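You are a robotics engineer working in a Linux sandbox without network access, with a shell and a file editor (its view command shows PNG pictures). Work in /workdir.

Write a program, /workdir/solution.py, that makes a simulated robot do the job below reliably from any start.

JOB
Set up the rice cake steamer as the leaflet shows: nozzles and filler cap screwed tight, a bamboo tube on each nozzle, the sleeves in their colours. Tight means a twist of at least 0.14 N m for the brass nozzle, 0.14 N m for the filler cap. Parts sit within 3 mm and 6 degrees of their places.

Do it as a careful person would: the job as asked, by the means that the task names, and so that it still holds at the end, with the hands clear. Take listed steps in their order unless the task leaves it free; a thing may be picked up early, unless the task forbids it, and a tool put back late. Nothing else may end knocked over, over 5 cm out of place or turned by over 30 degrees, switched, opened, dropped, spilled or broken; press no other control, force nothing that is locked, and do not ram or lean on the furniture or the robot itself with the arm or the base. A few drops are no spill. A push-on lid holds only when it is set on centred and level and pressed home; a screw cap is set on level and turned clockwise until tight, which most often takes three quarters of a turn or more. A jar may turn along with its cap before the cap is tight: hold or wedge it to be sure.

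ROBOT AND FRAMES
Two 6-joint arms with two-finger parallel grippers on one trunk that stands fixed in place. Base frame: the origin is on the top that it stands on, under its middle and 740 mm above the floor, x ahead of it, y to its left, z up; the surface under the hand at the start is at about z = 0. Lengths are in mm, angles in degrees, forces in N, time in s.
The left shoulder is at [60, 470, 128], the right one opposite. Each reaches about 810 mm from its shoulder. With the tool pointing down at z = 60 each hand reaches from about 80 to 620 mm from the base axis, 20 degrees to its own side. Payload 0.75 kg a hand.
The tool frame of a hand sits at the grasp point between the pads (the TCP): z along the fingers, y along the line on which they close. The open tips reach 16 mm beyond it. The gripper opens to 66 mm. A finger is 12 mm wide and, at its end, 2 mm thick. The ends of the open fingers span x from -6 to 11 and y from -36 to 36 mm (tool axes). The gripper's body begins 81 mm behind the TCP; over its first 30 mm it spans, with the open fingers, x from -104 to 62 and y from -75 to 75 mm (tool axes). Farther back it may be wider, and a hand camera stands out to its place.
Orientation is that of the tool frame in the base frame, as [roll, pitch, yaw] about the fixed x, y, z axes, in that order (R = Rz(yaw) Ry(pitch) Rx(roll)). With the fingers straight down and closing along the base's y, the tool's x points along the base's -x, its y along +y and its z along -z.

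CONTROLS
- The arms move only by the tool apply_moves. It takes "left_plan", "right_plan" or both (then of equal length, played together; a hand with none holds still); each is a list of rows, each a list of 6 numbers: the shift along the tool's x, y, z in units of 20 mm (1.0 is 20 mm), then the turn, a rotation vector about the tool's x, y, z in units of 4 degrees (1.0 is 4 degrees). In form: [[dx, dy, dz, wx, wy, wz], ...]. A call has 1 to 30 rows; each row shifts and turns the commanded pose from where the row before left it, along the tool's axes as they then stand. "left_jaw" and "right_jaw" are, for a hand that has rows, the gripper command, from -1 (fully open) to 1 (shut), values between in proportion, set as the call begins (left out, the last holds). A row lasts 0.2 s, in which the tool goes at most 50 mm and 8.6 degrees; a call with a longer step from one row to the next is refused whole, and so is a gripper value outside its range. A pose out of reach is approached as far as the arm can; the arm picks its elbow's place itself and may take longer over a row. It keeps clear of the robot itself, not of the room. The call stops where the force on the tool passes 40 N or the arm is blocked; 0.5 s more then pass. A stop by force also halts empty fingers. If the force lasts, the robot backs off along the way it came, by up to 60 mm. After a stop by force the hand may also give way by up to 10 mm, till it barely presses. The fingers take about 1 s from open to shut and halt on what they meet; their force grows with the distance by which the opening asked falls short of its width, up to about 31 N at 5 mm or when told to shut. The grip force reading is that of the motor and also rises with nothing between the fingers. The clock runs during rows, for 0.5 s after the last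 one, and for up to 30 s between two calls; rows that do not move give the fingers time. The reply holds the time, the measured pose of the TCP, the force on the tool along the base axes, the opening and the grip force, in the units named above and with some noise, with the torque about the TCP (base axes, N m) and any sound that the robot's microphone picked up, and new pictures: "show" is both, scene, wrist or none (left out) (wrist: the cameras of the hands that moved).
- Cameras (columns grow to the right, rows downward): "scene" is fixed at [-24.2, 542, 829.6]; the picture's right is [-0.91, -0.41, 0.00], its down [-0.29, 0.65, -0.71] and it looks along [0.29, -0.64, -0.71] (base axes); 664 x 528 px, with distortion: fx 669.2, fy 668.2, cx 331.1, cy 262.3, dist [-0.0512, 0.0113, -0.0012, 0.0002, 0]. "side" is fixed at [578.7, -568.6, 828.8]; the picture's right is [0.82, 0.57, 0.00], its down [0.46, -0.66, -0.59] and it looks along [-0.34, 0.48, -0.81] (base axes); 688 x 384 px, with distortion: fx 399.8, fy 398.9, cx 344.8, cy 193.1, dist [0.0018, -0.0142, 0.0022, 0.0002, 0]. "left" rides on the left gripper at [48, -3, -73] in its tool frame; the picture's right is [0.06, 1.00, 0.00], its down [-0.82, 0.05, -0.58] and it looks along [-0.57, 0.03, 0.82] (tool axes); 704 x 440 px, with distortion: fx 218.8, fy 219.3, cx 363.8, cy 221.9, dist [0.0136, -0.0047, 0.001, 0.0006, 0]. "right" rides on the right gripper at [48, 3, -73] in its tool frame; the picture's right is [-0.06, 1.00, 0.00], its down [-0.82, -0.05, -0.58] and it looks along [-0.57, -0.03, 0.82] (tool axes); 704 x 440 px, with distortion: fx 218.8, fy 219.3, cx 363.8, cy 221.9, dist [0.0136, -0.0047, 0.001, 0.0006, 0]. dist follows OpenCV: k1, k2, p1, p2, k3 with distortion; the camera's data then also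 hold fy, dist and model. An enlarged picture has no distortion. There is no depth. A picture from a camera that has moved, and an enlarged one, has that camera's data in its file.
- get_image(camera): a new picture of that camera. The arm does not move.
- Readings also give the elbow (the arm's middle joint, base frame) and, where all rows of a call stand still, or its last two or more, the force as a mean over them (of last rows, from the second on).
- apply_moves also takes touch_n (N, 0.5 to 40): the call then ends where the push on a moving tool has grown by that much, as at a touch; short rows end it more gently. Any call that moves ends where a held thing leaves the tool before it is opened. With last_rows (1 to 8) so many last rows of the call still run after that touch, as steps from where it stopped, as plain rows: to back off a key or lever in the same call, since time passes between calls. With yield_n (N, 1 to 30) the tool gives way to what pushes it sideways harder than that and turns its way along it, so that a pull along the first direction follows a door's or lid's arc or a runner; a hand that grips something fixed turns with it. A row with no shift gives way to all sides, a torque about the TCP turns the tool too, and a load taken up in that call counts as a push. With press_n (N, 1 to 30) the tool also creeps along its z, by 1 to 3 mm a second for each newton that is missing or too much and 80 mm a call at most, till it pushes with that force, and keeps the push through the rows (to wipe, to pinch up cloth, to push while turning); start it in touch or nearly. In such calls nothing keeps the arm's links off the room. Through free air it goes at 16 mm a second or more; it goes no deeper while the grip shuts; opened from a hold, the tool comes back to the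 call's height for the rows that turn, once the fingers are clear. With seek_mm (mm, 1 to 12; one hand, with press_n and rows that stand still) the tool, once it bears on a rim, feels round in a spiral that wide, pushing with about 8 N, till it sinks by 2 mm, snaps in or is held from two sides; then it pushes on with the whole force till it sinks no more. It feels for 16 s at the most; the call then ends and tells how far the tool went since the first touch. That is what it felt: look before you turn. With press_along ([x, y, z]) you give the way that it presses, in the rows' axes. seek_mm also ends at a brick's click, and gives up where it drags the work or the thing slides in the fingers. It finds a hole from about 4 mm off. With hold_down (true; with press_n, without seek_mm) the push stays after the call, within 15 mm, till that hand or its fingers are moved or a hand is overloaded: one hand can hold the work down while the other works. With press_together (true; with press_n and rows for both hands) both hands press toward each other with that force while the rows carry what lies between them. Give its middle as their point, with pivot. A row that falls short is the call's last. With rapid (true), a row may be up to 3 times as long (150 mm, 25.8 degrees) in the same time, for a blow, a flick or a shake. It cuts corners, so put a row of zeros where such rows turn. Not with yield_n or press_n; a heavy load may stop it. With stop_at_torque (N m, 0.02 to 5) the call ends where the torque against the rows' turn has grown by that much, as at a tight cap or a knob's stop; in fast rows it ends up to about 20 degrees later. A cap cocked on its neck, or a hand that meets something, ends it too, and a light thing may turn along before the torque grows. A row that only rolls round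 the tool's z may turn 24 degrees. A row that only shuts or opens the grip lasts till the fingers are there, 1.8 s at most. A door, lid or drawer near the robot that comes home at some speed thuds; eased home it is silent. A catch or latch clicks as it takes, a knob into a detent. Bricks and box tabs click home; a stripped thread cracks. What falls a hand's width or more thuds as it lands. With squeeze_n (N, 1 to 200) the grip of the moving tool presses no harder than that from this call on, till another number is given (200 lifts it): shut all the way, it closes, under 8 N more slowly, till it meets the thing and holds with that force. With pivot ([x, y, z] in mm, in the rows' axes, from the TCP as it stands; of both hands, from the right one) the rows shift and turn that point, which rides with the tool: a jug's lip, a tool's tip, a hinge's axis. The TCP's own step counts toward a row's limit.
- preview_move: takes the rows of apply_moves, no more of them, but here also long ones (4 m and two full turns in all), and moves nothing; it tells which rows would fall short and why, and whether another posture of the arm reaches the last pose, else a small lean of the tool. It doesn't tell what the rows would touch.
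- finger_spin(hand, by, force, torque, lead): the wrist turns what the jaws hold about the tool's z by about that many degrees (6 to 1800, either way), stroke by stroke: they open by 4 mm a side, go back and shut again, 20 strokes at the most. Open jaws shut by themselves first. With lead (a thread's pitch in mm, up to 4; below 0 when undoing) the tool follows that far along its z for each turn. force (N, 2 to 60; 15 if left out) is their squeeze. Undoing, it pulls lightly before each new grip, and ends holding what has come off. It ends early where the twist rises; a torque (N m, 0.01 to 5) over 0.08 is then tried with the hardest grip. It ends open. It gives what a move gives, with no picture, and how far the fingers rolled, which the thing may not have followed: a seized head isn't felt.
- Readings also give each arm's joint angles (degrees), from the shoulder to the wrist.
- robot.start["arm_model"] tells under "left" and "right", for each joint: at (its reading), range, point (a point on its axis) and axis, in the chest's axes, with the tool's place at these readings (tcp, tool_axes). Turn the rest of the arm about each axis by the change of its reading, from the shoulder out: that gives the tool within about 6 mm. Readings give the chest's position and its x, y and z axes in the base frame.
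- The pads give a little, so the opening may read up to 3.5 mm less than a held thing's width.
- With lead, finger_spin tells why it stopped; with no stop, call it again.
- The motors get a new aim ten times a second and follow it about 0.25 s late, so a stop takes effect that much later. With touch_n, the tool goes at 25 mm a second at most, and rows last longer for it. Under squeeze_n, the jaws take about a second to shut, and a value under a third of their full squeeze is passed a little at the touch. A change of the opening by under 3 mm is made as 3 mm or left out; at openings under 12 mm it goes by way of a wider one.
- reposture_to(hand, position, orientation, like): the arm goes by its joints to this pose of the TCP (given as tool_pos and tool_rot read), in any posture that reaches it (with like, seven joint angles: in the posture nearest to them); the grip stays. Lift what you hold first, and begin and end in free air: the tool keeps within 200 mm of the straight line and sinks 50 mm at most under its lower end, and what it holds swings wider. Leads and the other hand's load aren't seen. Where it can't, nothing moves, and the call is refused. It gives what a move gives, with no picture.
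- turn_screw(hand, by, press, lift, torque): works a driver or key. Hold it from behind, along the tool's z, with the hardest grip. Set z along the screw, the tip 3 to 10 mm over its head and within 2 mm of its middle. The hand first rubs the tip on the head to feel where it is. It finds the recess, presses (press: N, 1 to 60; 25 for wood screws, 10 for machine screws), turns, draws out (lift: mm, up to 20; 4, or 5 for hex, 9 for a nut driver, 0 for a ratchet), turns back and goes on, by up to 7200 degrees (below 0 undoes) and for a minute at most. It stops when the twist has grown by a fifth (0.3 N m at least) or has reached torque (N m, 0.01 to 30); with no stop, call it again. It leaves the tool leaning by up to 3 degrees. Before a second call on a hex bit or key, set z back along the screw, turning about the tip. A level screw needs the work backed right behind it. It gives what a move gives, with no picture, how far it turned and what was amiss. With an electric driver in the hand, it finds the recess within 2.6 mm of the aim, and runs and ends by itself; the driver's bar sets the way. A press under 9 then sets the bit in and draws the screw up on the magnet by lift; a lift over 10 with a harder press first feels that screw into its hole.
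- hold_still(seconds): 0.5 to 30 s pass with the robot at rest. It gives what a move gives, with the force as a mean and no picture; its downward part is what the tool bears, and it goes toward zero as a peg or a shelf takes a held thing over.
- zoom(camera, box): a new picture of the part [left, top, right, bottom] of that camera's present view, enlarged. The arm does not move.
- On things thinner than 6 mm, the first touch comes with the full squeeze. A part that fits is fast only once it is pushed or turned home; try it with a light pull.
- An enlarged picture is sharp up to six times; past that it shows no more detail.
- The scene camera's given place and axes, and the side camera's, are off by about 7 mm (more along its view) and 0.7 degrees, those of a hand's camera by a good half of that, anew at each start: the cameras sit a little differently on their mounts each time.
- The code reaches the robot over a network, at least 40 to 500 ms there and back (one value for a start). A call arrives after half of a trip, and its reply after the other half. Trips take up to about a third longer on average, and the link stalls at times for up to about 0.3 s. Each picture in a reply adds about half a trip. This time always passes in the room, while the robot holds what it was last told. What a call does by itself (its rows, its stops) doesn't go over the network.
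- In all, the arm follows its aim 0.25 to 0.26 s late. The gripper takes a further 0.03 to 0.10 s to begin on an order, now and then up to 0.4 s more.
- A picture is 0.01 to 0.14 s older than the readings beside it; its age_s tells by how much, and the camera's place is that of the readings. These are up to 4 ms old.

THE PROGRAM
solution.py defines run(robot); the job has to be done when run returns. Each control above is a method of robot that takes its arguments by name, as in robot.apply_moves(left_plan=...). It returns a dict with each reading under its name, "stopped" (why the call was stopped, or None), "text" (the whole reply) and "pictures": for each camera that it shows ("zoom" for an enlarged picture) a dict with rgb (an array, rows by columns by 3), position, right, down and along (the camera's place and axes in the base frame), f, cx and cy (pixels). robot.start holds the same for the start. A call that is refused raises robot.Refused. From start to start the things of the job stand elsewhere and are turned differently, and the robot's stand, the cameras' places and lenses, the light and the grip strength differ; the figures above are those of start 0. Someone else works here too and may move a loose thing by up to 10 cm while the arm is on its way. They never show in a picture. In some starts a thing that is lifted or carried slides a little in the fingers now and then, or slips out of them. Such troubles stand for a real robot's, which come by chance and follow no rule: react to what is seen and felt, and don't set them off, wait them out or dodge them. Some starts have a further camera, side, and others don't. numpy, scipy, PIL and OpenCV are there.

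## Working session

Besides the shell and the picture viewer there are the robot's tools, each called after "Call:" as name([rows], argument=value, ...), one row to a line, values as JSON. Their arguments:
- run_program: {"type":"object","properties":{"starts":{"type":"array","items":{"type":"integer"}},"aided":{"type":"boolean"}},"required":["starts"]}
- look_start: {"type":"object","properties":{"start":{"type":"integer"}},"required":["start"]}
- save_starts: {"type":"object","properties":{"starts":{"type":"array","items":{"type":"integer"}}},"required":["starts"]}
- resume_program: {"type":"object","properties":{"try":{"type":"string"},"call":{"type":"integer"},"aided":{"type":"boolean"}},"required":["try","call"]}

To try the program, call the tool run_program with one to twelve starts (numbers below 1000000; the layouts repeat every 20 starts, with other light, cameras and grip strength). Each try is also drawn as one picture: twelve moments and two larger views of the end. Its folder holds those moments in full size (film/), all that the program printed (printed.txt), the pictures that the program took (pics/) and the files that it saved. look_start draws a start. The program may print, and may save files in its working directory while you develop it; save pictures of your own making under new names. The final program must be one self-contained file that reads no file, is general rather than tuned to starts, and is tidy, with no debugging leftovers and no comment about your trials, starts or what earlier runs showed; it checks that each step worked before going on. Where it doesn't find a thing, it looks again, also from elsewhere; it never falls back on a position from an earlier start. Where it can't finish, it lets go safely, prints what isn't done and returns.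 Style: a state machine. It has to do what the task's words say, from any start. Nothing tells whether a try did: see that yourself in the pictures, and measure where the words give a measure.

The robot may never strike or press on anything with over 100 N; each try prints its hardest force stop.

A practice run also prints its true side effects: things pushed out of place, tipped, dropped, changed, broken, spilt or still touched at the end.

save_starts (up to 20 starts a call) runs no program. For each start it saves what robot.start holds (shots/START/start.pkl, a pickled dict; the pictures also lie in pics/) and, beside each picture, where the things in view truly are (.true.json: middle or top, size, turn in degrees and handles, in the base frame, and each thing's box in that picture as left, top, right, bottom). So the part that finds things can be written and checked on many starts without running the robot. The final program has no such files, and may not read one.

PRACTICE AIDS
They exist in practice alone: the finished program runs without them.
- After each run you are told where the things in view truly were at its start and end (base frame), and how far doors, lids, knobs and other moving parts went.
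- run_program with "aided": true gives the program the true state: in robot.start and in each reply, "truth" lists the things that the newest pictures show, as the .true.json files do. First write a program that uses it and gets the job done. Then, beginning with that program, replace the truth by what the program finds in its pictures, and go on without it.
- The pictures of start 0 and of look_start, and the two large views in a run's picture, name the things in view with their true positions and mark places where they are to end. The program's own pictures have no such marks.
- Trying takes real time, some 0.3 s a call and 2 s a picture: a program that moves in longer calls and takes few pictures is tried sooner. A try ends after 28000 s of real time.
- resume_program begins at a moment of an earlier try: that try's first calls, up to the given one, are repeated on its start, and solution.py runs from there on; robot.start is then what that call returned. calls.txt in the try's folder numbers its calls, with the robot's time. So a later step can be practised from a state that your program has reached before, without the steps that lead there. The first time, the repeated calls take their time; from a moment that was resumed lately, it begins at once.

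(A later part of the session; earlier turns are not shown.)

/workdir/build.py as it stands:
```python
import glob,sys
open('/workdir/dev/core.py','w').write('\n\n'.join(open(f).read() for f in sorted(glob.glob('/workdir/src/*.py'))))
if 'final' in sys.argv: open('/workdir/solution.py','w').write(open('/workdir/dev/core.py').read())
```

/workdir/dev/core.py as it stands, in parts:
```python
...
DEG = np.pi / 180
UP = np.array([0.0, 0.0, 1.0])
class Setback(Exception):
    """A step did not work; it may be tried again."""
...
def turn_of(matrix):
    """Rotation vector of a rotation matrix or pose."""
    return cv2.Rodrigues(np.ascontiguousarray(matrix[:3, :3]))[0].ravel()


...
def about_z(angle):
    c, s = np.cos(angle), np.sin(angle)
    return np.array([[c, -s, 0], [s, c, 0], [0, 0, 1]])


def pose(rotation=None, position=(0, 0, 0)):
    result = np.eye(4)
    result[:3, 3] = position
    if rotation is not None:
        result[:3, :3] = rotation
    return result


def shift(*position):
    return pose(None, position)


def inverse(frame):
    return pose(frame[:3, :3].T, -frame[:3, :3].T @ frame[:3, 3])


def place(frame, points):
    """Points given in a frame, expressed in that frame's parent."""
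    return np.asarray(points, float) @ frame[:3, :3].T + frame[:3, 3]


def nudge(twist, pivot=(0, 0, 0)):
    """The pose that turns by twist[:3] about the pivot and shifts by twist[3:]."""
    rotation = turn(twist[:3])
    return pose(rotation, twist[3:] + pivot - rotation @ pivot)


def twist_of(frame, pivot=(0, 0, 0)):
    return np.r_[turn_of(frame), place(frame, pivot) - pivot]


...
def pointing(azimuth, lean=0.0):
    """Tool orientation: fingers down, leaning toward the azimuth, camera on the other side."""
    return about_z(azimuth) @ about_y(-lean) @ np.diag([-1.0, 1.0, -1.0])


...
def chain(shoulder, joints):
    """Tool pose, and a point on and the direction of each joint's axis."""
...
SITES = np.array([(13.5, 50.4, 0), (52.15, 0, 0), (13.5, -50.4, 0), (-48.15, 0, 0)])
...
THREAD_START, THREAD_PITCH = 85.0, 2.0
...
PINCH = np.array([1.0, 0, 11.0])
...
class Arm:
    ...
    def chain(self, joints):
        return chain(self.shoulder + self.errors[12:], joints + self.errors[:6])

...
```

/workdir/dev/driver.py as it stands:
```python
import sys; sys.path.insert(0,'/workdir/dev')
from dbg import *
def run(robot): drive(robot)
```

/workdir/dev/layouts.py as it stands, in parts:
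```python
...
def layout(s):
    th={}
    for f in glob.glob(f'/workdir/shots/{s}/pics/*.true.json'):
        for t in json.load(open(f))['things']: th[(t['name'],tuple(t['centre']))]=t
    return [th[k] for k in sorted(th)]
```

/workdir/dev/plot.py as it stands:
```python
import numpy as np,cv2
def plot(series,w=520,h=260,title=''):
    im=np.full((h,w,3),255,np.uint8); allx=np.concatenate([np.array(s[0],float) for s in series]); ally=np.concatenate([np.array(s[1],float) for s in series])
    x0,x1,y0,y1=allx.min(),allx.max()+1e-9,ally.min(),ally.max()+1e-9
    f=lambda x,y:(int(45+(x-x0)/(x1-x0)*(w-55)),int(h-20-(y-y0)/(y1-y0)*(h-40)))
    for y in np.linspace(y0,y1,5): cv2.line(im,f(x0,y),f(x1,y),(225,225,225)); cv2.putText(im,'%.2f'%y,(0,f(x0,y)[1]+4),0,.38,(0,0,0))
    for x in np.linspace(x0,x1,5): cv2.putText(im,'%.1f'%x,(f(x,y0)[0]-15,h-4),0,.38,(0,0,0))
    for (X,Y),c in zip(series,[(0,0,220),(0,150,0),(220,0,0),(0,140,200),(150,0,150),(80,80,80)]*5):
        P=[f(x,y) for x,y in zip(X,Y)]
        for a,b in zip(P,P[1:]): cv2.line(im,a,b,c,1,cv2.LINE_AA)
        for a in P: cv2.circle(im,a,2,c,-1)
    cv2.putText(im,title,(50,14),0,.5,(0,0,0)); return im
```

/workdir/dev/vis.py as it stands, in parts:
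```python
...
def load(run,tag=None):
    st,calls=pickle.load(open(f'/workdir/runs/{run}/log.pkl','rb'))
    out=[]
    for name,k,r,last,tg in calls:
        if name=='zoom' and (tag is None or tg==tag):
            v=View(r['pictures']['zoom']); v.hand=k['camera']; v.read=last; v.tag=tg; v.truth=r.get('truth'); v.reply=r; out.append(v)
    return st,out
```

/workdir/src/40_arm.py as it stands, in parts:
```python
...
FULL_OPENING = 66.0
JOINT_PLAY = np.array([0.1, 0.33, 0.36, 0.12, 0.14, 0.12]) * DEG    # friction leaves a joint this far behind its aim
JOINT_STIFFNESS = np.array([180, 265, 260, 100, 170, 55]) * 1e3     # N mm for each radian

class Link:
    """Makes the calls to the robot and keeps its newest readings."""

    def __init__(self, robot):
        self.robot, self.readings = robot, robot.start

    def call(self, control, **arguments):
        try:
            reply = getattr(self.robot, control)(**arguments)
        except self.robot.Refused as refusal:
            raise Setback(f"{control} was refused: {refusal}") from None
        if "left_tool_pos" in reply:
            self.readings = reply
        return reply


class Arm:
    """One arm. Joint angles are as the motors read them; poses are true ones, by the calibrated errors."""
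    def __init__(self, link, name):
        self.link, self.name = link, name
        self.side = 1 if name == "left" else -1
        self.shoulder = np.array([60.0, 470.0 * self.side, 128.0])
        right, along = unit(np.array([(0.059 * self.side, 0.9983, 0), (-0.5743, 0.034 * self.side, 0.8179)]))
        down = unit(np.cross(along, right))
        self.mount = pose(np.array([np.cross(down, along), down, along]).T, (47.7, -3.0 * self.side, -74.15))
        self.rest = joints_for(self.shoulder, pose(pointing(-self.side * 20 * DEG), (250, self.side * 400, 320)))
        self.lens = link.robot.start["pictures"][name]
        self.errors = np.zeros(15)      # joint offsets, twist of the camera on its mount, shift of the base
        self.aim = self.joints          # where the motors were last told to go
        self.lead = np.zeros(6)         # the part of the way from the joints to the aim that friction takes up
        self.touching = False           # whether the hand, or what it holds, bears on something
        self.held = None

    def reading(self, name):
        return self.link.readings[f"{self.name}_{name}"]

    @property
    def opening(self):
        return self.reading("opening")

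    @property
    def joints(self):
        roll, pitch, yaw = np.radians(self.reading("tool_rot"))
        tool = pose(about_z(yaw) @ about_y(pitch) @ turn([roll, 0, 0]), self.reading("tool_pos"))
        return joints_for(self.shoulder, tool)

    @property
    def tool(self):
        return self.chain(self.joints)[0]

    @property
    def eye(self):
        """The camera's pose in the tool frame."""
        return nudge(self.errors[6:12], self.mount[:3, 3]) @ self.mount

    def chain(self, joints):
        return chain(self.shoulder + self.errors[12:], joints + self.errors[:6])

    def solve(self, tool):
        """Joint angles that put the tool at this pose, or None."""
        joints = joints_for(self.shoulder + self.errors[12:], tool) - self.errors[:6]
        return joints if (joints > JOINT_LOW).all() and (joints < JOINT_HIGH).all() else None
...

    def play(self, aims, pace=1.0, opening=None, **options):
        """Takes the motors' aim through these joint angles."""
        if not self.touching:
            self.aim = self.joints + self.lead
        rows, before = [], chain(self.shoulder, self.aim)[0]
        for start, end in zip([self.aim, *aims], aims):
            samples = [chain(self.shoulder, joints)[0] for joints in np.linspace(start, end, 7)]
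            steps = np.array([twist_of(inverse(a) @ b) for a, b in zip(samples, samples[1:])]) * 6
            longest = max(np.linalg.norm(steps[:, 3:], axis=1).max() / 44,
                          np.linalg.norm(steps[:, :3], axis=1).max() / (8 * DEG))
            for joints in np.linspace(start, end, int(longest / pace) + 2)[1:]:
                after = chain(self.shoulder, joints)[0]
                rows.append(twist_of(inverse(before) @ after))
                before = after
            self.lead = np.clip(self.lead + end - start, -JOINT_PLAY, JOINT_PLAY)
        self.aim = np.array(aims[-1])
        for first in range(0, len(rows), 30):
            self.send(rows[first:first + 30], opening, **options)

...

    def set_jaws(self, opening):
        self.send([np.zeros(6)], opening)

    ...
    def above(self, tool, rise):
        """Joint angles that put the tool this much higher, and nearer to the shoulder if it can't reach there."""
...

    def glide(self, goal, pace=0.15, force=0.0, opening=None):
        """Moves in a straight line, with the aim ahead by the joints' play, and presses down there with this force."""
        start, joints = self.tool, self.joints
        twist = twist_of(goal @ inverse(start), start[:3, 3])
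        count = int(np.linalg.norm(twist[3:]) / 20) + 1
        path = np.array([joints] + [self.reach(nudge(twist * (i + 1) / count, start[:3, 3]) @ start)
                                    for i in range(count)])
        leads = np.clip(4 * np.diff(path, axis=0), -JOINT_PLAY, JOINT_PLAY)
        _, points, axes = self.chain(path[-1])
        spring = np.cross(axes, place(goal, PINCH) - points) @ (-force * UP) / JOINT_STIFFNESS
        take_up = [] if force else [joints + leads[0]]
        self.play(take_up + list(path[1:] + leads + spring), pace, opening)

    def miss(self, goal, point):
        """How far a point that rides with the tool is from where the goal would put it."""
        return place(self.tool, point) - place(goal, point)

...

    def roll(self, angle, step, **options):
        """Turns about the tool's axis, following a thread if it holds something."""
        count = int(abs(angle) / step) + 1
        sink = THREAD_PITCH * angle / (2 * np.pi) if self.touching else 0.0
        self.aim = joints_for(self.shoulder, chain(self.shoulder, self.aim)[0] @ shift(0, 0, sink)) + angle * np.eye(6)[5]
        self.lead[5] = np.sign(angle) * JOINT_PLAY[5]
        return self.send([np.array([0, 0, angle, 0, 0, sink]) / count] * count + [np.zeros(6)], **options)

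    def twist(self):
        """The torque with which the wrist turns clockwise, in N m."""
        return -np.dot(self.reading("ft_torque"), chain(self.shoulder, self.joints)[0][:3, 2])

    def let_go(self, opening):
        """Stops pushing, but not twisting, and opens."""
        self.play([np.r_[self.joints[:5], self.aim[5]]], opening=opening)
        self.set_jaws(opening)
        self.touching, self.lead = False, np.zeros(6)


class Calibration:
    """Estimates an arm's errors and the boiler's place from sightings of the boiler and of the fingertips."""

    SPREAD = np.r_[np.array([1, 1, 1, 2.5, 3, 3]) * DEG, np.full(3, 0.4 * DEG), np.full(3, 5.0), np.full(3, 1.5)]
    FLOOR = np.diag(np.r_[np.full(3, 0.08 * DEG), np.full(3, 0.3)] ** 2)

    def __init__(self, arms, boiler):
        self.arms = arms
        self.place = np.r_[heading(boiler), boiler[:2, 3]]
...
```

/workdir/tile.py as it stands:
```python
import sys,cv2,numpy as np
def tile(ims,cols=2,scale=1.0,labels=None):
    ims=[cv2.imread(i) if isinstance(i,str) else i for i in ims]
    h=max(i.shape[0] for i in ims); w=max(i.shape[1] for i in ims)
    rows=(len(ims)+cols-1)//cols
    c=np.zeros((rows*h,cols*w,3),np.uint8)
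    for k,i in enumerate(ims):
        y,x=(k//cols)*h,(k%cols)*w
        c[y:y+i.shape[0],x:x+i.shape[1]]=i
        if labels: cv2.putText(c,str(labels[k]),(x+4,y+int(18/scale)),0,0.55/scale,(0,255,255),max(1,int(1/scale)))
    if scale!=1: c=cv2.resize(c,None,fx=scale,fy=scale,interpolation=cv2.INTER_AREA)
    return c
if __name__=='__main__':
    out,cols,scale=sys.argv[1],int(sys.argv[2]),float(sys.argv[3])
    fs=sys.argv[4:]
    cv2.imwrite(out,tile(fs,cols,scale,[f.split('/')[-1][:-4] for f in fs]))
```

```bash
cd /workdir && cp dev/driver.py solution.py && cd dev && cat > fr.py <<'E'
from dv import *
from plot import plot
ims=[]
for run in ['020_start204','020_start221']:
    D=pickle.load(open(f'/workdir/runs/{run}/fr.pkl','rb'))
    R={}
    for h,tag,pace,aim,q,F,M in D:
        S=np.array([60,470*(1 if h=='left' else -1),128.]); P,pts,ax=chain(S,q)
        tau=-(np.cross(ax,pts[3]-pts)@F/1e3); tau[3:]=-(ax@M)[3:]
        R.setdefault(tag[0],[]).append((tag[1],pace,(aim-q)/DEG,tau,q/DEG,F))
    for r,L in R.items():
        lag=np.array([l[2] for l in L]); tau=np.array([l[3] for l in L]); q=np.array([l[4] for l in L])
        ks=[];
        for j in range(6):
            a,b=np.diff(lag[:,j])[10:],np.diff(tau[:,j])[10:]; k=(a@b)/(b@b); ks.append((1/k/DEG,np.std(a-k*b),np.percentile(tau[:,j],5),np.percentile(tau[:,j],95)))
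        print(run,r,'q3 %.0f'%q[-1,2]); print(np.array(ks).T.round(2))
        if run.endswith('204'):
            if r>490:
                for l in L[:11]: print('  ',l[0],l[1],'lag',l[2][[1,2,4]],'tau',l[3][[1,2,4]],'F',l[5].round())
            n=np.arange(len(L))
            for j in (1,2): ims.append(plot([(n,lag[:,j]),(n,tau[:,j]/260/DEG),(n,np.clip(q[:,j]-q[10,j],-1.5,1.5))],700,230,'r%d q%d lag(red) tau/K(green) q(blue)'%(r,j+1)))
cv2.imwrite('/workdir/v/a.png',np.vstack([np.hstack(ims[i:i+2]) for i in range(0,8,2)]))
E
python3 fr.py
```

```text
020_start204 500 q3 57
[[433.11 201.25 739.28 120.12 446.82  22.11]
 [  0.11   0.25   0.3    0.12   0.28   0.17]
 [ -0.25  -3.16  -1.88  -0.12  -0.36  -0.08]
 [  0.57   2.16   1.68   0.11   0.35   0.04]]
   far 0.8 lag [ 0.25  0.65 -0.5 ] tau [ 1.89  1.71 -0.31] F [ 1. -3.  6.]
   down 0.3 lag [ 0.4  -0.39 -0.3 ] tau [ 2.06 -1.   -0.36] F [-6. 16. -4.]
   wait 0 lag [ 0.28 -0.25 -0.34] tau [ 2.16 -0.85 -0.34] F [-6. 15. -4.]
   up 0.3 lag [-0.98 -0.98  0.45] tau [-3.39 -1.89  0.34] F [ 1. -1. -6.]
   down 0.1 lag [ 0.58  0.3  -0.17] tau [ 2.22  1.68 -0.15] F [ 0. -3.  6.]
   wait 0 lag [ 0.61  0.03 -0.04] tau [ 1.85  1.61 -0.2 ] F [ 1. -4.  6.]
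   up 0.1 lag [-1.08 -0.81  0.48] tau [-3.76 -2.12  0.35] F [ 0. -1. -7.]
   down 0.5 lag [ 0.51  0.61 -0.31] tau [ 2.34  1.69 -0.18] F [-1. -3.  6.]
   wait 0 lag [ 0.48  0.42 -0.2 ] tau [ 1.89  1.37 -0.22] F [ 0. -2.  5.]
   up 0.5 lag [-1.24 -0.46  0.3 ] tau [-3.58 -2.08  0.3 ] F [ 0. -1. -7.]
   down 0.3 lag [ 0.6   0.28 -0.18] tau [ 2.14  1.42 -0.23] F [ 1. -1.  5.]
020_start204 330 q3 106
[[250.39 187.23 273.66 102.99 458.    54.48]
 [  0.14   0.16   0.28   0.14   0.13   0.16]
 [ -0.31  -2.5   -1.94  -0.13  -0.35  -0.03]
 [  0.27   1.3    1.59   0.11   0.35   0.03]]
020_start204 530 q3 41
[[  639.01   249.02 -1341.93    63.77  -340.6    -99.08]
 [    0.12     0.25     0.36     0.13     0.38     0.14]
 [   -0.46    -2.97    -1.22    -0.11    -0.25    -0.03]
 [    0.53     1.94     1.18     0.12     0.25     0.03]]
   far 0.8 lag [ 0.13  0.1  -0.24] tau [ 1.21 -1.15  0.24] F [ -5. -16.  -8.]
   down 0.3 lag [ 0.42 -0.59 -0.24] tau [ 2.14 -0.42 -0.21] F [ -7. -17.  -4.]
   wait 0 lag [ 0.36 -0.49 -0.17] tau [ 1.53 -0.02 -0.19] F [-3. -9. -2.]
   up 0.3 lag [-1.04 -0.12 -0.13] tau [-2.16 -1.23  0.19] F [-0. -0. -4.]
   down 0.1 lag [-0.09  1.24 -0.76] tau [ 2.41  1.46 -0.22] F [0. 1. 5.]
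   wait 0 lag [-0.05  1.06 -0.61] tau [ 1.61  0.96 -0.25] F [-0.  1.  3.]
   up 0.1 lag [-1.63  0.23 -0.19] tau [-2.64 -1.35  0.26] F [-0.  2. -4.]
   down 0.5 lag [-0.12  1.13 -0.61] tau [ 1.91  1.15 -0.2 ] F [1. 1. 4.]
   wait 0 lag [-0.13  0.93 -0.5 ] tau [ 1.86  1.2  -0.23] F [1. 2. 4.]
   up 0.5 lag [-1.72  0.73 -0.3 ] tau [-1.85 -1.22  0.2 ] F [ 0. -3. -5.]
   down 0.3 lag [-0.25  1.24 -0.59] tau [ 1.71  1.09 -0.2 ] F [0. 2. 4.]
020_start204 430 q3 81
[[ 429.73  165.56  506.66  152.47 5277.72   41.9 ]
 [   0.15    0.15    0.22    0.12    0.22    0.13]
 [  -0.52   -2.72   -1.46   -0.1    -0.25   -0.03]
 [   0.4     1.58    1.25    0.12    0.24    0.04]]
020_start221 500 q3 57
[[  833.05   215.07   602.17   736.61 -2934.68    71.49]
 [    0.13     0.22     0.3      0.12     0.29     0.15]
 [   -0.48    -3.14    -1.43    -0.09    -0.26    -0.04]
 [    0.41     1.7      1.27     0.09     0.26     0.03]]
020_start221 330 q3 106
[[8893.13  170.06  263.1   106.47  331.29   55.63]
 [   0.14    0.18    0.19    0.13    0.17    0.21]
 [  -0.27   -2.15   -1.49   -0.09   -0.27   -0.04]
 [   0.32    1.25    1.27    0.1     0.25    0.04]]
020_start221 530 q3 41
[[ 356.85  202.2   659.59   99.72 -234.13   51.29]
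 [   0.12    0.24    0.41    0.16    0.29    0.13]
 [  -0.44   -3.14   -1.4    -0.12   -0.25   -0.05]
 [   0.32    1.96    1.17    0.12    0.26    0.05]]
020_start221 430 q3 81
[[ 360.53  156.7   340.66   62.36  268.93 -166.54]
 [   0.14    0.2     0.23    0.16    0.23    0.18]
 [  -0.33   -2.49   -1.66   -0.12   -0.27   -0.04]
 [   0.42    1.64    1.5     0.12    0.27    0.04]]
```

View /workdir/v/a.png

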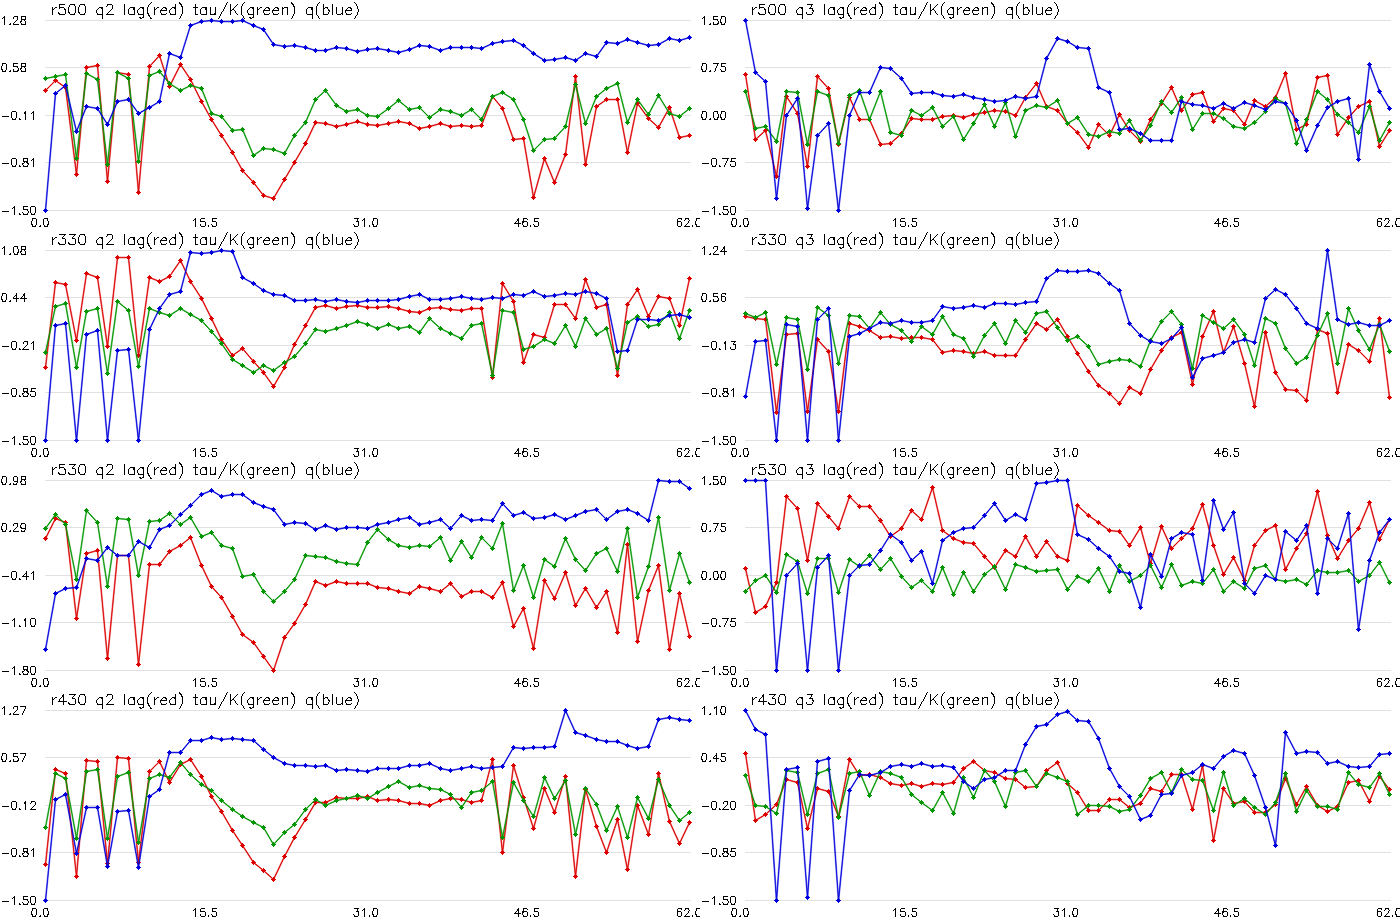

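```bash
cd /workdir/dev && cat layouts.py && python3 - <<'E'
from dv import *
from layouts import layout
for s in range(20):
    L=layout(s); b=[t for t in L if 'boiler' in t['name']][0] if isinstance(L,list) else None
    if s==0: print(L if b is None else b)
    if b is None: break
    B=pose(about_z((b['yaw']+90)*DEG),(*b['centre'][:2],0)); P=place(B,SITES)
    d=np.array([np.hypot(P[:,0]-60,P[:,1]-y) for y in (470,-470)]).min(0)
    print(s,b['centre'][:2],b['yaw']+90,d.round())
E
```

```text
import json,glob,numpy as np
def layout(s):
    th={}
    for f in glob.glob(f'/workdir/shots/{s}/pics/*.true.json'):
        for t in json.load(open(f))['things']: th[(t['name'],tuple(t['centre']))]=t
    return [th[k] for k in sorted(th)]
{'name': 'steamer boiler', 'centre': [351.0, -104.0, 45.0], 'size': [232.0, 176.0, 89.0], 'yaw': -89.0, 'tilt': 0, 'foot_top_z': [0.0, 89.0], 'box': [-8, -13, 107, 135]}
0 [351.0, -104.0] 1.0 [516. 502. 439. 439.]
1 [305.0, -51.0] -1.0 [536. 513. 450. 464.]
2 [266.0, 55.0] 0.0 [426. 489. 515. 444.]
3 [248.0, -5.0] -2.0 [471. 522. 460. 487.]
4 [199.0, -7.0] 100.0 [476. 445. 492. 441.]
5 [316.0, -59.0] 2.0 [534. 515. 452. 459.]
6 [262.0, -60.0] 73.0 [465. 509. 481. 410.]
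7 [382.0, -54.0] 3.0 [574. 561. 499. 496.]
8 [342.0, 61.0] -87.0 [536. 542. 484. 456.]
9 [203.0, -16.0] -81.0 [489. 430. 443. 459.]
10 [229.0, -6.0] -1.0 [464. 513. 452. 480.]
11 [331.0, -6.0] 257.0 [542. 488. 511. 513.]
12 [323.0, 69.0] 269.0 [520. 523. 465. 441.]
13 [334.0, 40.0] -86.0 [547. 536. 500. 468.]
14 [285.0, -1.0] 264.0 [527. 471. 492. 482.]
15 [300.0, -66.0] 0.0 [520. 499. 435. 447.]
16 [258.0, -13.0] -84.0 [514. 453. 463. 476.]
17 [213.0, 3.0] -3.0 [450. 513. 453. 476.]
18 [315.0, -58.0] -4.0 [536. 511. 448. 464.]
19 [288.0, -3.0] -74.0 [545. 482. 477. 478.]
```

```bash
cd /workdir
python3 - <<'E'
import re
p='/workdir/src/40_arm.py'; s=open(p).read()
a=s.index('JOINT_PLAY ='); b=s.index('class Link')
s=s[:a]+'''JOINT_STIFFNESS = np.array([200, 190, 260, 100, 170, 55]) * 1e3     # N mm for each radian
# A joint's friction, and the torque that holds it up besides: in N mm, and how they grow with each mm of reach.
JOINT_FRICTION = np.array([(380, 600, 1450, 110, 290, 40), (0, 3.65, 0, 0, 0, 0)])
JOINT_LOAD = np.array([(0, -300, -100, 0, 0, 0), (0, -0.55, 0, 0, 0, 0)])
FINE = 0.08 * DEG


'''+s[b:]
s=s.replace('''        self.aim = self.joints          # where the motors were last told to go
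        self.lead = np.zeros(6)         # the part of the way from the joints to the aim that friction takes up
        self.touching = False           # whether the hand, or what it holds, bears on something
''','')
s=s.replace('''    @property
    def eye(self):''','''    @property
    def aim(self):
        """Where the motors are told to go, going by the torques that they bring up."""
        joints, force = self.joints, np.array(self.reading("force"))
        tool, points, axes = chain(self.shoulder, joints)
        torques = np.r_[np.cross(axes, points[3] - points)[:3] @ force, axes[3:] @ self.reading("ft_torque") * 1e3]
        torques += np.cross(axes, tool[:3, 3] - points[3]) @ UP * max(0, force[2] - 7)
        return joints - torques / JOINT_STIFFNESS

    def lead(self, joints, way=0.0, force=0.0):
        """How far the aim has to be ahead of the joints to move them that way and to press down with the force."""
        tool, points, axes = chain(self.shoulder, joints)
        reach = np.array([1, np.hypot(*((points[3] + tool[:3, 3]) / 2 - self.shoulder)[:2])])
        torques = reach @ JOINT_LOAD + reach @ JOINT_FRICTION * np.clip(way / FINE, -1, 1)
        return (torques - force * np.cross(axes, place(tool, PINCH) - points) @ UP) / JOINT_STIFFNESS

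    @property
    def eye(self):''')
a=s.index('    def play('); b=s.index('    def set_jaws')
s=s[:a]+'''    def rows_through(self, aims, pace):
        """The steps, as twists in tool axes, that take the motors' aim through these joint angles."""
        aims = [self.aim, *aims]
        rows, before = [], chain(self.shoulder, aims[0])[0]
        for start, end in zip(aims, aims[1:]):
            samples = [chain(self.shoulder, joints)[0] for joints in np.linspace(start, end, 7)]
            steps = np.array([twist_of(inverse(a) @ b) for a, b in zip(samples, samples[1:])]) * 6
            longest = max(np.linalg.norm(steps[:, 3:], axis=1).max() / 44,
                          np.linalg.norm(steps[:, :3], axis=1).max() / (8 * DEG))
            for joints in np.linspace(start, end, int(longest / pace) + 2)[1:]:
                after = chain(self.shoulder, joints)[0]
                rows.append(twist_of(inverse(before) @ after))
                before = after
        return rows

    def play(self, aims, pace=1.0, opening=None):
        rows = self.rows_through(aims, pace)
        for first in range(0, len(rows), 30):
            self.send(rows[first:first + 30], opening)

    def send(self, twists, opening=None, **options):
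        """One call with a row for each twist. Tells whether it ended at the torque asked for."""
        options[f"{self.name}_plan"] = [[*map(float, twist[3:] / 20), *map(float, twist[:3] / (4 * DEG))]
                                        for twist in twists]
        if opening is not None:
            options[f"{self.name}_jaw"] = float(np.clip(1 - 2 * opening / FULL_OPENING, -1, 1))
        stopped = self.link.call("apply_moves", **options)["stopped"]
        if stopped and not ("stop_at_torque" in options and "torque" in stopped):
            raise Setback(f"the {self.name} arm {stopped}")
        return bool(stopped)

'''+s[b:]
a=s.index('    def glide('); b=s.index('    def miss')
s=s[:a]+'''    def glide(self, goal, pace=0.15, force=0.0):
        """Moves in a straight line, with the aim ahead by the joints' play, and presses down there with this force."""
        start, joints = self.tool, self.joints
        twist = twist_of(goal @ inverse(start), start[:3, 3])
        count = int(np.linalg.norm(twist[3:]) / 20) + 1
        path = [joints] + [self.reach(nudge(twist * (i + 1) / count, start[:3, 3]) @ start) for i in range(count)]
        aims = [end + self.lead(end, end - before, force) for before, end in zip(path, path[1:])]
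        take_up = [] if force else [joints + self.lead(joints, path[1] - joints)]
        self.play(take_up + aims, pace)

'''+s[b:]
a=s.index('    def roll('); b=s.index('    def twist')
s=s[:a]+'''    def eased(self, force):
        """An aim that only presses down with this force, and twists as it does now."""
        return np.r_[(self.joints + self.lead(self.joints, force=force))[:5], self.aim[5]]

    def roll(self, angle, step, **options):
        """Turns about the tool's axis; if it holds something, pressing lightly and following the thread."""
        count = int(abs(angle) / step) + 1
        sink = THREAD_PITCH * angle / (2 * np.pi) if self.held else 0.0
        rows = self.rows_through([self.eased(3.0)], 1.0) if self.held and count > 1 else []
        return self.send(rows + [np.array([0, 0, angle, 0, 0, sink]) / count] * count + [np.zeros(6)], **options)

'''+s[b:]
a=s.index('    def let_go('); b=s.index('class Calibration')
s=s[:a]+'''    def let_go(self, opening):
        """Stops pushing, but not twisting, and opens."""
        self.play([self.eased(0.0)], opening=opening)
        self.set_jaws(opening)


'''+s[b:]
open(p,'w').write(s)
p='/workdir/src/70_hands.py'; s=open(p).read()
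s=re.sub(r' *arm\.touching = \w+\n','',s); open(p,'w').write(s)
E
python3 build.py; cat > solution.py <<'E'
import sys; sys.path.insert(0,'/workdir/dev')
from dv import *
def run(robot):
    link=Link(robot); A=[Arm(link,'left'),Arm(link,'right')]; rng=np.random.default_rng(1); out=[]
    for arm,rs in zip(A,(((500,0),(330,0)),((560,16),(430,0)))):
        az=-arm.side*70*DEG
        for r,lean in rs:
            T=pose(pointing(az,lean*DEG),(60+r*np.cos(az),470*arm.side+r*np.sin(az),165))
            for rep in range(3):
              for fine in (.03,.1,.25):
                core.FINE=fine*DEG
                arm.play([arm.above(T,60)],.8); T2=shift(*rng.normal(size=2)*2,0)@T
                for k,(z,pace) in enumerate(((15,.3),(8,.15),(3,.15),(3,.15),(3,.15),(-4,.08))):
                    G=shift(0,0,z)@T2; arm.glide(G,pace); out.append((r,fine,k,arm.miss(G,PINCH)@about_z(az),turn_of(arm.tool@inverse(G))/DEG))
        arm.play([arm.rest],.8)
    pickle.dump(out,open('fr.pkl','wb'))
E
```

```text
(no output)
```

Call:
run_program(starts=[204,221])

```text
start 204: the program ran to its end; ended at 346 s after 254 calls; force stops 0; side effects: none; picture: runs/021_start204/film.png
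truly, at the start (base frame, mm): steamer boiler middle [199.0, -7.0, 45.0], turned 10.0 degrees; bamboo tube middle [94.0, -315.0, 55.0], turned -42.0 degrees; red rattan sleeve middle [273.0, -197.0, 24.0], turned -94.0 degrees; bamboo tube middle [267.0, -277.0, 59.0], turned -94.0 degrees; yellow rattan sleeve middle [362.0, -204.0, 24.0], turned -94.0 degrees; bamboo tube middle [357.0, -283.0, 59.0], turned -94.0 degrees; green rattan sleeve middle [85.0, -230.0, 20.0], turned -14.0 degrees; brass nozzle middle [156.0, 232.0, 22.0], turned -100.0 degrees; brass nozzle middle [218.0, 296.0, 22.0], turned -100.0 degrees; brass nozzle middle [264.0, 212.0, 22.0], turned -100.0 degrees; filler cap middle [322.0, 278.0, 14.0], turned -100.0 degrees; bamboo tray middle [270.0, -237.0, 9.0], turned -94.0 degrees; rice cake steamer leaflet middle [539.0, 38.0, 133.0], turned -89.0 degrees; nozzle tray middle [232.0, 258.0, 7.0], turned -100.0 degrees
truly, at the end (base frame, mm): steamer boiler middle [199.0, -7.0, 45.0], turned 10.0 degrees; bamboo tube middle [94.0, -315.0, 55.0], turned -42.0 degrees; red rattan sleeve middle [273.0, -197.0, 24.0], turned -94.0 degrees; bamboo tube middle [267.0, -277.0, 59.0], turned -94.0 degrees; yellow rattan sleeve middle [362.0, -204.0, 24.0], turned -94.0 degrees; bamboo tube middle [357.0, -283.0, 59.0], turned -94.0 degrees; green rattan sleeve middle [85.0, -230.0, 20.0], turned -14.0 degrees; brass nozzle middle [156.0, 232.0, 22.0], turned -100.0 degrees; brass nozzle middle [218.0, 296.0, 22.0], turned -100.0 degrees; brass nozzle middle [264.0, 212.0, 22.0], turned -100.0 degrees; filler cap middle [322.0, 278.0, 14.0], turned -100.0 degrees; nozzle tray middle [232.0, 258.0, 7.0], turned -100.0 degrees; bamboo tray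 middle [270.0, -237.0, 9.0], turned -94.0 degrees

start 221: the program ran to its end; ended at 319 s after 254 calls; force stops 0; side effects: none; picture: runs/021_start221/film.png
truly, at the start (base frame, mm): steamer boiler middle [305.0, -51.0, 45.0], turned -91.0 degrees; bamboo tube middle [142.0, -340.0, 55.0], turned 44.0 degrees; red rattan sleeve middle [320.0, -261.0, 24.0], turned -87.0 degrees; bamboo tube middle [325.0, -340.0, 59.0], turned -87.0 degrees; yellow rattan sleeve middle [410.0, -255.0, 24.0], turned -87.0 degrees; bamboo tube middle [414.0, -335.0, 59.0], turned -87.0 degrees; green rattan sleeve middle [132.0, -236.0, 20.0], turned 54.0 degrees; brass nozzle middle [223.0, 180.0, 22.0], turned -103.0 degrees; brass nozzle middle [288.0, 242.0, 22.0], turned -103.0 degrees; brass nozzle middle [330.0, 156.0, 22.0], turned -103.0 degrees; filler cap middle [390.0, 219.0, 14.0], turned -103.0 degrees; nozzle tray middle [300.0, 204.0, 7.0], turned -103.0 degrees; bamboo tray middle [322.0, -300.0, 9.0], turned -87.0 degrees; rice cake steamer leaflet middle [580.0, -55.0, 133.0], turned -90.0 degrees
truly, at the end (base frame, mm): steamer boiler middle [305.0, -51.0, 45.0], turned -91.0 degrees; bamboo tube middle [142.0, -340.0, 55.0], turned 44.0 degrees; red rattan sleeve middle [320.0, -261.0, 24.0], turned -87.0 degrees; bamboo tube middle [325.0, -340.0, 59.0], turned -87.0 degrees; yellow rattan sleeve middle [410.0, -255.0, 24.0], turned -87.0 degrees; bamboo tube middle [414.0, -335.0, 59.0], turned -87.0 degrees; green rattan sleeve middle [132.0, -236.0, 20.0], turned 54.0 degrees; brass nozzle middle [223.0, 180.0, 22.0], turned -103.0 degrees; brass nozzle middle [288.0, 242.0, 22.0], turned -103.0 degrees;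 brass nozzle middle [330.0, 156.0, 22.0], turned -103.0 degrees; filler cap middle [390.0, 219.0, 14.0], turned -103.0 degrees; bamboo tray middle [322.0, -300.0, 9.0], turned -87.0 degrees; nozzle tray middle [300.0, 204.0, 7.0], turned -103.0 degrees; soy sauce cruet middle [350.0, 730.0, 171.0], turned -90.0 degrees; polvoron press leaflet middle [363.0, 830.0, 443.0], turned -90.0 degrees
```

```bash
cd /workdir && cp solution.py dev/xp_glide.py && cp dev/driver.py solution.py && cd dev && cat > fr2.py <<'E'
from dv import *
import glob
D=sum((pickle.load(open(f,'rb')) for f in glob.glob(f'/workdir/runs/{sys.argv[1]}_*/fr.pkl')),[])
for r in sorted({d[0] for d in D}):
  for fine in sorted({d[1] for d in D}):
    s='%d %.2f '%(r,fine)
    for k in ((0,),(1,),(2,3,4),(5,)):
        m=np.array([d[3] for d in D if d[:2]==(r,fine) and d[2] in k]); s+='| mean %s rms %s '%(m.mean(0).round(1),np.sqrt((m**2).mean(0)).round(1))
    print(s)
E
python3 fr2.py 021
```

```text
330 0.03 | mean [-0.7 -0.2  1.5] rms [1.  1.1 1.6] | mean [-0.2  0.1 -0.6] rms [0.7 0.8 0.7] | mean [0.2 0.1 0. ] rms [0.7 0.6 0.8] | mean [0.1 0.2 0.5] rms [0.8 1.  1. ] 
330 0.10 | mean [-0.2  0.   1.6] rms [1.3 0.8 1.9] | mean [ 0.2 -0.1 -0.4] rms [0.7 0.9 1.3] | mean [-0.  -0.1 -0.3] rms [0.5 0.5 0.7] | mean [0.3 0.3 0.4] rms [0.7 0.8 0.9] 
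330 0.25 | mean [ 0.4 -0.1  2.9] rms [1.2 0.4 3. ] | mean [0.8 0.1 0.4] rms [1.1 0.7 1.1] | mean [ 0.   0.1 -0.2] rms [0.4 0.4 1.1] | mean [ 0.1 -0.1 -0.1] rms [0.6 0.3 0.7] 
430 0.03 | mean [-0.8 -0.3  1.2] rms [1.8 0.8 1.8] | mean [ 0.4 -0.  -0.2] rms [0.9 0.5 1.1] | mean [-0.3  0.3 -0.4] rms [0.6 0.8 1.2] | mean [ 0.2 -0.5  0.3] rms [0.5 1.  1.1] 
430 0.10 | mean [ 0.5 -0.7  2.2] rms [0.7 1.  2.4] | mean [ 0.2 -0.2  0.5] rms [0.4 1.1 1.5] | mean [-0.   0.4 -0.3] rms [0.5 0.7 0.9] | mean [ 0.4 -0.5  0.5] rms [0.6 0.9 0.9] 
430 0.25 | mean [-0.  -0.1  1.7] rms [0.7 0.5 2. ] | mean [-0.4 -0.1 -0.3] rms [0.7 0.8 1.5] | mean [ 0.1 -0.  -0.1] rms [0.4 0.7 1.1] | mean [0.4 0.3 0.1] rms [0.8 0.5 1.3] 
500 0.03 | mean [ 0.7 -5.7  2.1] rms [ 0.9 13.1  4.5] | mean [-0.2 -0.2 -0.9] rms [0.5 1.2 1.3] | mean [-0.1  0.3 -0.2] rms [0.7 0.6 1.4] | mean [ 0.4 -0.3 -0.3] rms [0.7 0.6 1.4] 
500 0.10 | mean [ 0.1 -0.   1.2] rms [1. 1. 3.] | mean [ 0.   0.1 -0.7] rms [0.2 0.6 1.6] | mean [-0.1  0.1 -0.4] rms [0.6 0.9 1.1] | mean [-0.3  0.2  0.7] rms [0.9 0.7 1.7] 
500 0.25 | mean [ 1.2 -0.8  0.7] rms [1.4 1.6 2. ] | mean [-0.1  0.6 -0.6] rms [0.5 1.5 2.5] | mean [-0.1  0.4 -0.9] rms [0.4 1.1 1.4] | mean [0.1 0.1 1.2] rms [0.5 0.5 3. ] 
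560 0.03 | mean [ 0.8 -0.2  1.5] rms [1.4 1.  1.7] | mean [ 0.  -1.  -1.4] rms [0.4 1.4 2.4] | mean [-0.3  0.3 -0.4] rms [0.7 1.1 1.9] | mean [0.4 0.  0.9] rms [1.  0.4 1.1] 
560 0.10 | mean [0.8 0.4 1.2] rms [1.1 1.1 1.5] | mean [ 0.1  0.5 -0.5] rms [0.4 1.2 1.6] | mean [-0.1 -0.1  0.1] rms [0.7 0.6 1.8] | mean [0.5 0.1 0.5] rms [0.8 0.6 2.6] 
560 0.25 | mean [ 0.3  0.  -0.9] rms [0.7 1.  2. ] | mean [ 0.1 -0.5 -0. ] rms [0.7 1.1 1.2] | mean [-0.2 -0.  -0.7] rms [0.7 1.  2.3] | mean [0.1 0.2 0.9] rms [0.7 0.7 1.2] 
```

```bash
cd /workdir/dev && python3 - <<'E'
from dv import *
for r in ('204','221'):
    D=pickle.load(open(f'/workdir/runs/021_start{r}/fr.pkl','rb'))
    for i,d in enumerate(D):
        if abs(d[3]).max()>5: print(r,i,d)
E
head -8 ../runs/021_start204/calls.txt; sed -n 19,26p ../runs/021_start204/calls.txt;  sed -n 19,26p ../runs/021_start221/calls.txt; cat ../runs/021_start2*/printed.txt
```

```text
204 0 (500, 0.03, 0, array([  1.13, -32.02,  10.17]), array([ -2.46,   0.69, -10.22]))
204 129 (560, 0.03, 3, array([-1.77, -0.22, -6.22]), array([-0.5 ,  0.08, -0.13]))
204 140 (560, 0.25, 2, array([-0.64, -0.41, -5.71]), array([-0.16,  0.16,  0.03]))
221 17 (500, 0.25, 5, array([0.42, 0.94, 6.2 ]), array([-0.12, -0.26,  0.  ]))
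1 2.9 s apply_moves
2 5.9 s apply_moves
3 8.7 s apply_moves
4 9.8 s apply_moves
5 11.2 s apply_moves
6 12.4 s apply_moves
7 14.0 s apply_moves
8 15.0 s apply_moves
19 29.8 s apply_moves
20 31.2 s apply_moves
21 32.8 s apply_moves
22 33.9 s apply_moves
23 35.9 s apply_moves
24 37.4 s apply_moves
25 38.8 s apply_moves
26 39.8 s apply_moves
19 25.1 s apply_moves
20 26.1 s apply_moves
21 27.5 s apply_moves
22 28.4 s apply_moves
23 30.4 s apply_moves
24 31.4 s apply_moves
25 32.7 s apply_moves
26 33.7 s apply_moves
```

```bash
cd /workdir && cat > solution.py <<'E'
import sys; sys.path.insert(0,'/workdir/dev')
from dv import *
def run(robot):
    link=Link(robot); arm=Arm(link,'left'); az=-70*DEG; r=500
    def rep(t): print(t,link.readings['t'],(arm.joints/DEG).round(1),((arm.aim-arm.joints)/DEG).round(1),arm.reading('force'),arm.reading('ft_torque'),arm.reading('joint angles'))
    rep('start'); T=pose(pointing(az),(60+r*np.cos(az),470+r*np.sin(az),165)); q=arm.above(T,60); print((q/DEG).round(1),len(arm.rows_through([q],.8)))
    arm.play([q],.8); rep('play'); print(link.readings['text'][:300])
    arm.send([np.zeros(6)]); rep('wait')
    arm.glide(shift(0,0,15)@T,.3); rep('glide')
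E
```

```text
(no output)
```

Call:
run_program(starts=[204])

```text
start 204: the program ran to its end; ended at 7 s after 3 calls; force stops 0; side effects: none; picture: runs/022_start204/film.png
truly, at the start (base frame, mm): steamer boiler middle [199.0, -7.0, 45.0], turned 10.0 degrees; bamboo tube middle [94.0, -315.0, 55.0], turned -42.0 degrees; red rattan sleeve middle [273.0, -197.0, 24.0], turned -94.0 degrees; bamboo tube middle [267.0, -277.0, 59.0], turned -94.0 degrees; yellow rattan sleeve middle [362.0, -204.0, 24.0], turned -94.0 degrees; bamboo tube middle [357.0, -283.0, 59.0], turned -94.0 degrees; green rattan sleeve middle [85.0, -230.0, 20.0], turned -14.0 degrees; brass nozzle middle [156.0, 232.0, 22.0], turned -100.0 degrees; brass nozzle middle [218.0, 296.0, 22.0], turned -100.0 degrees; brass nozzle middle [264.0, 212.0, 22.0], turned -100.0 degrees; filler cap middle [322.0, 278.0, 14.0], turned -100.0 degrees; bamboo tray middle [270.0, -237.0, 9.0], turned -94.0 degrees; rice cake steamer leaflet middle [539.0, 38.0, 133.0], turned -89.0 degrees; nozzle tray middle [232.0, 258.0, 7.0], turned -100.0 degrees
truly, at the end (base frame, mm): steamer boiler middle [199.0, -7.0, 45.0], turned 10.0 degrees; bamboo tube middle [94.0, -315.0, 55.0], turned -42.0 degrees; red rattan sleeve middle [273.0, -197.0, 24.0], turned -94.0 degrees; bamboo tube middle [267.0, -277.0, 59.0], turned -94.0 degrees; yellow rattan sleeve middle [362.0, -204.0, 24.0], turned -94.0 degrees; bamboo tube middle [357.0, -283.0, 59.0], turned -94.0 degrees; green rattan sleeve middle [85.0, -230.0, 20.0], turned -14.0 degrees; brass nozzle middle [156.0, 232.0, 22.0], turned -100.0 degrees; brass nozzle middle [218.0, 296.0, 22.0], turned -100.0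 degrees; brass nozzle middle [264.0, 212.0, 22.0], turned -100.0 degrees; filler cap middle [322.0, 278.0, 14.0], turned -100.0 degrees; bamboo tray middle [270.0, -237.0, 9.0], turned -94.0 degrees; nozzle tray middle [232.0, 258.0, 7.0], turned -100.0 degrees; rice cake steamer leaflet middle [539.0, 38.0, 133.0], turned -89.0 degrees
start 0.0 [-60.8  20.9  50.2   0.  109.8 -60.4] [ 0.  -0.1 -0.   0.  -0.  -0. ] [-0.1, -0.3, -0.4] [0.04, 0.05, 0.0] [60.8, 20.9, 0.0, 50.3, 0.0, 109.7, 60.5]
[-70.   31.9  43.9   0.  104.2   0. ] 11
play 2.9 [-65.9  30.4  44.    1.2 104.6  -8.4] [-1.2  2.5  0.6  0.5  0.6  1.3] [-1.5, 24.2, 2.9] [-2.11, 0.46, 1.21] [65.9, 30.4, 0.0, 44.0, -1.2, 104.6, 8.4]
t: 2.9
left_tool_pos: [266.0, 19.1, 237.7]
left_tool_rot: [179.0, 1.2, 122.8]
left_force: [-1.5, 24.2, 2.9]
left_ft_torque: [-2.11, 0.46, 1.21]
left_opening: 65.9
left_gripper_force: 0.0
left_joint angles: [65.9, 30.4, 0.0, 44.0, -1.2, 104.6, 8.4]
left_elbow: [143.1, 284.2, 356.9]
right_tool_pos: [3
wait 3.7 [-65.9  30.4  44.1   1.2 104.4  -8.4] [-1.2  2.2  0.4  0.5  0.6  1.4] [-1.2, 24.3, 0.3] [-2.14, 0.44, 1.26] [65.9, 30.4, 0.0, 43.9, -1.2, 104.6, 8.3]
glide 6.9 [-73.2  29.   57.1  -1.4  92.8   6.7] [ 0.1 -0.   0.3 -0.1 -0.1 -0. ] [2.7, -10.4, 5.2] [0.35, -0.02, -0.04] [73.2, 29.1, 0.0, 57.1, 1.4, 92.9, -6.7]
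```

```bash
cd /workdir && cat runs/022_start204/printed.txt; cp dev/driver.py solution.py
```

```text
start 0.0 [-60.8  20.9  50.2   0.  109.8 -60.4] [ 0.  -0.1 -0.   0.  -0.  -0. ] [-0.1, -0.3, -0.4] [0.04, 0.05, 0.0] [60.8, 20.9, 0.0, 50.3, 0.0, 109.7, 60.5]
[-70.   31.9  43.9   0.  104.2   0. ] 11
play 2.9 [-65.9  30.4  44.    1.2 104.6  -8.4] [-1.2  2.5  0.6  0.5  0.6  1.3] [-1.5, 24.2, 2.9] [-2.11, 0.46, 1.21] [65.9, 30.4, 0.0, 44.0, -1.2, 104.6, 8.4]
t: 2.9
left_tool_pos: [266.0, 19.1, 237.7]
left_tool_rot: [179.0, 1.2, 122.8]
left_force: [-1.5, 24.2, 2.9]
left_ft_torque: [-2.11, 0.46, 1.21]
left_opening: 65.9
left_gripper_force: 0.0
left_joint angles: [65.9, 30.4, 0.0, 44.0, -1.2, 104.6, 8.4]
left_elbow: [143.1, 284.2, 356.9]
right_tool_pos: [3
wait 3.7 [-65.9  30.4  44.1   1.2 104.4  -8.4] [-1.2  2.2  0.4  0.5  0.6  1.4] [-1.2, 24.3, 0.3] [-2.14, 0.44, 1.26] [65.9, 30.4, 0.0, 43.9, -1.2, 104.6, 8.3]
glide 6.9 [-73.2  29.   57.1  -1.4  92.8   6.7] [ 0.1 -0.   0.3 -0.1 -0.1 -0. ] [2.7, -10.4, 5.2] [0.35, -0.02, -0.04] [73.2, 29.1, 0.0, 57.1, 1.4, 92.9, -6.7]
```

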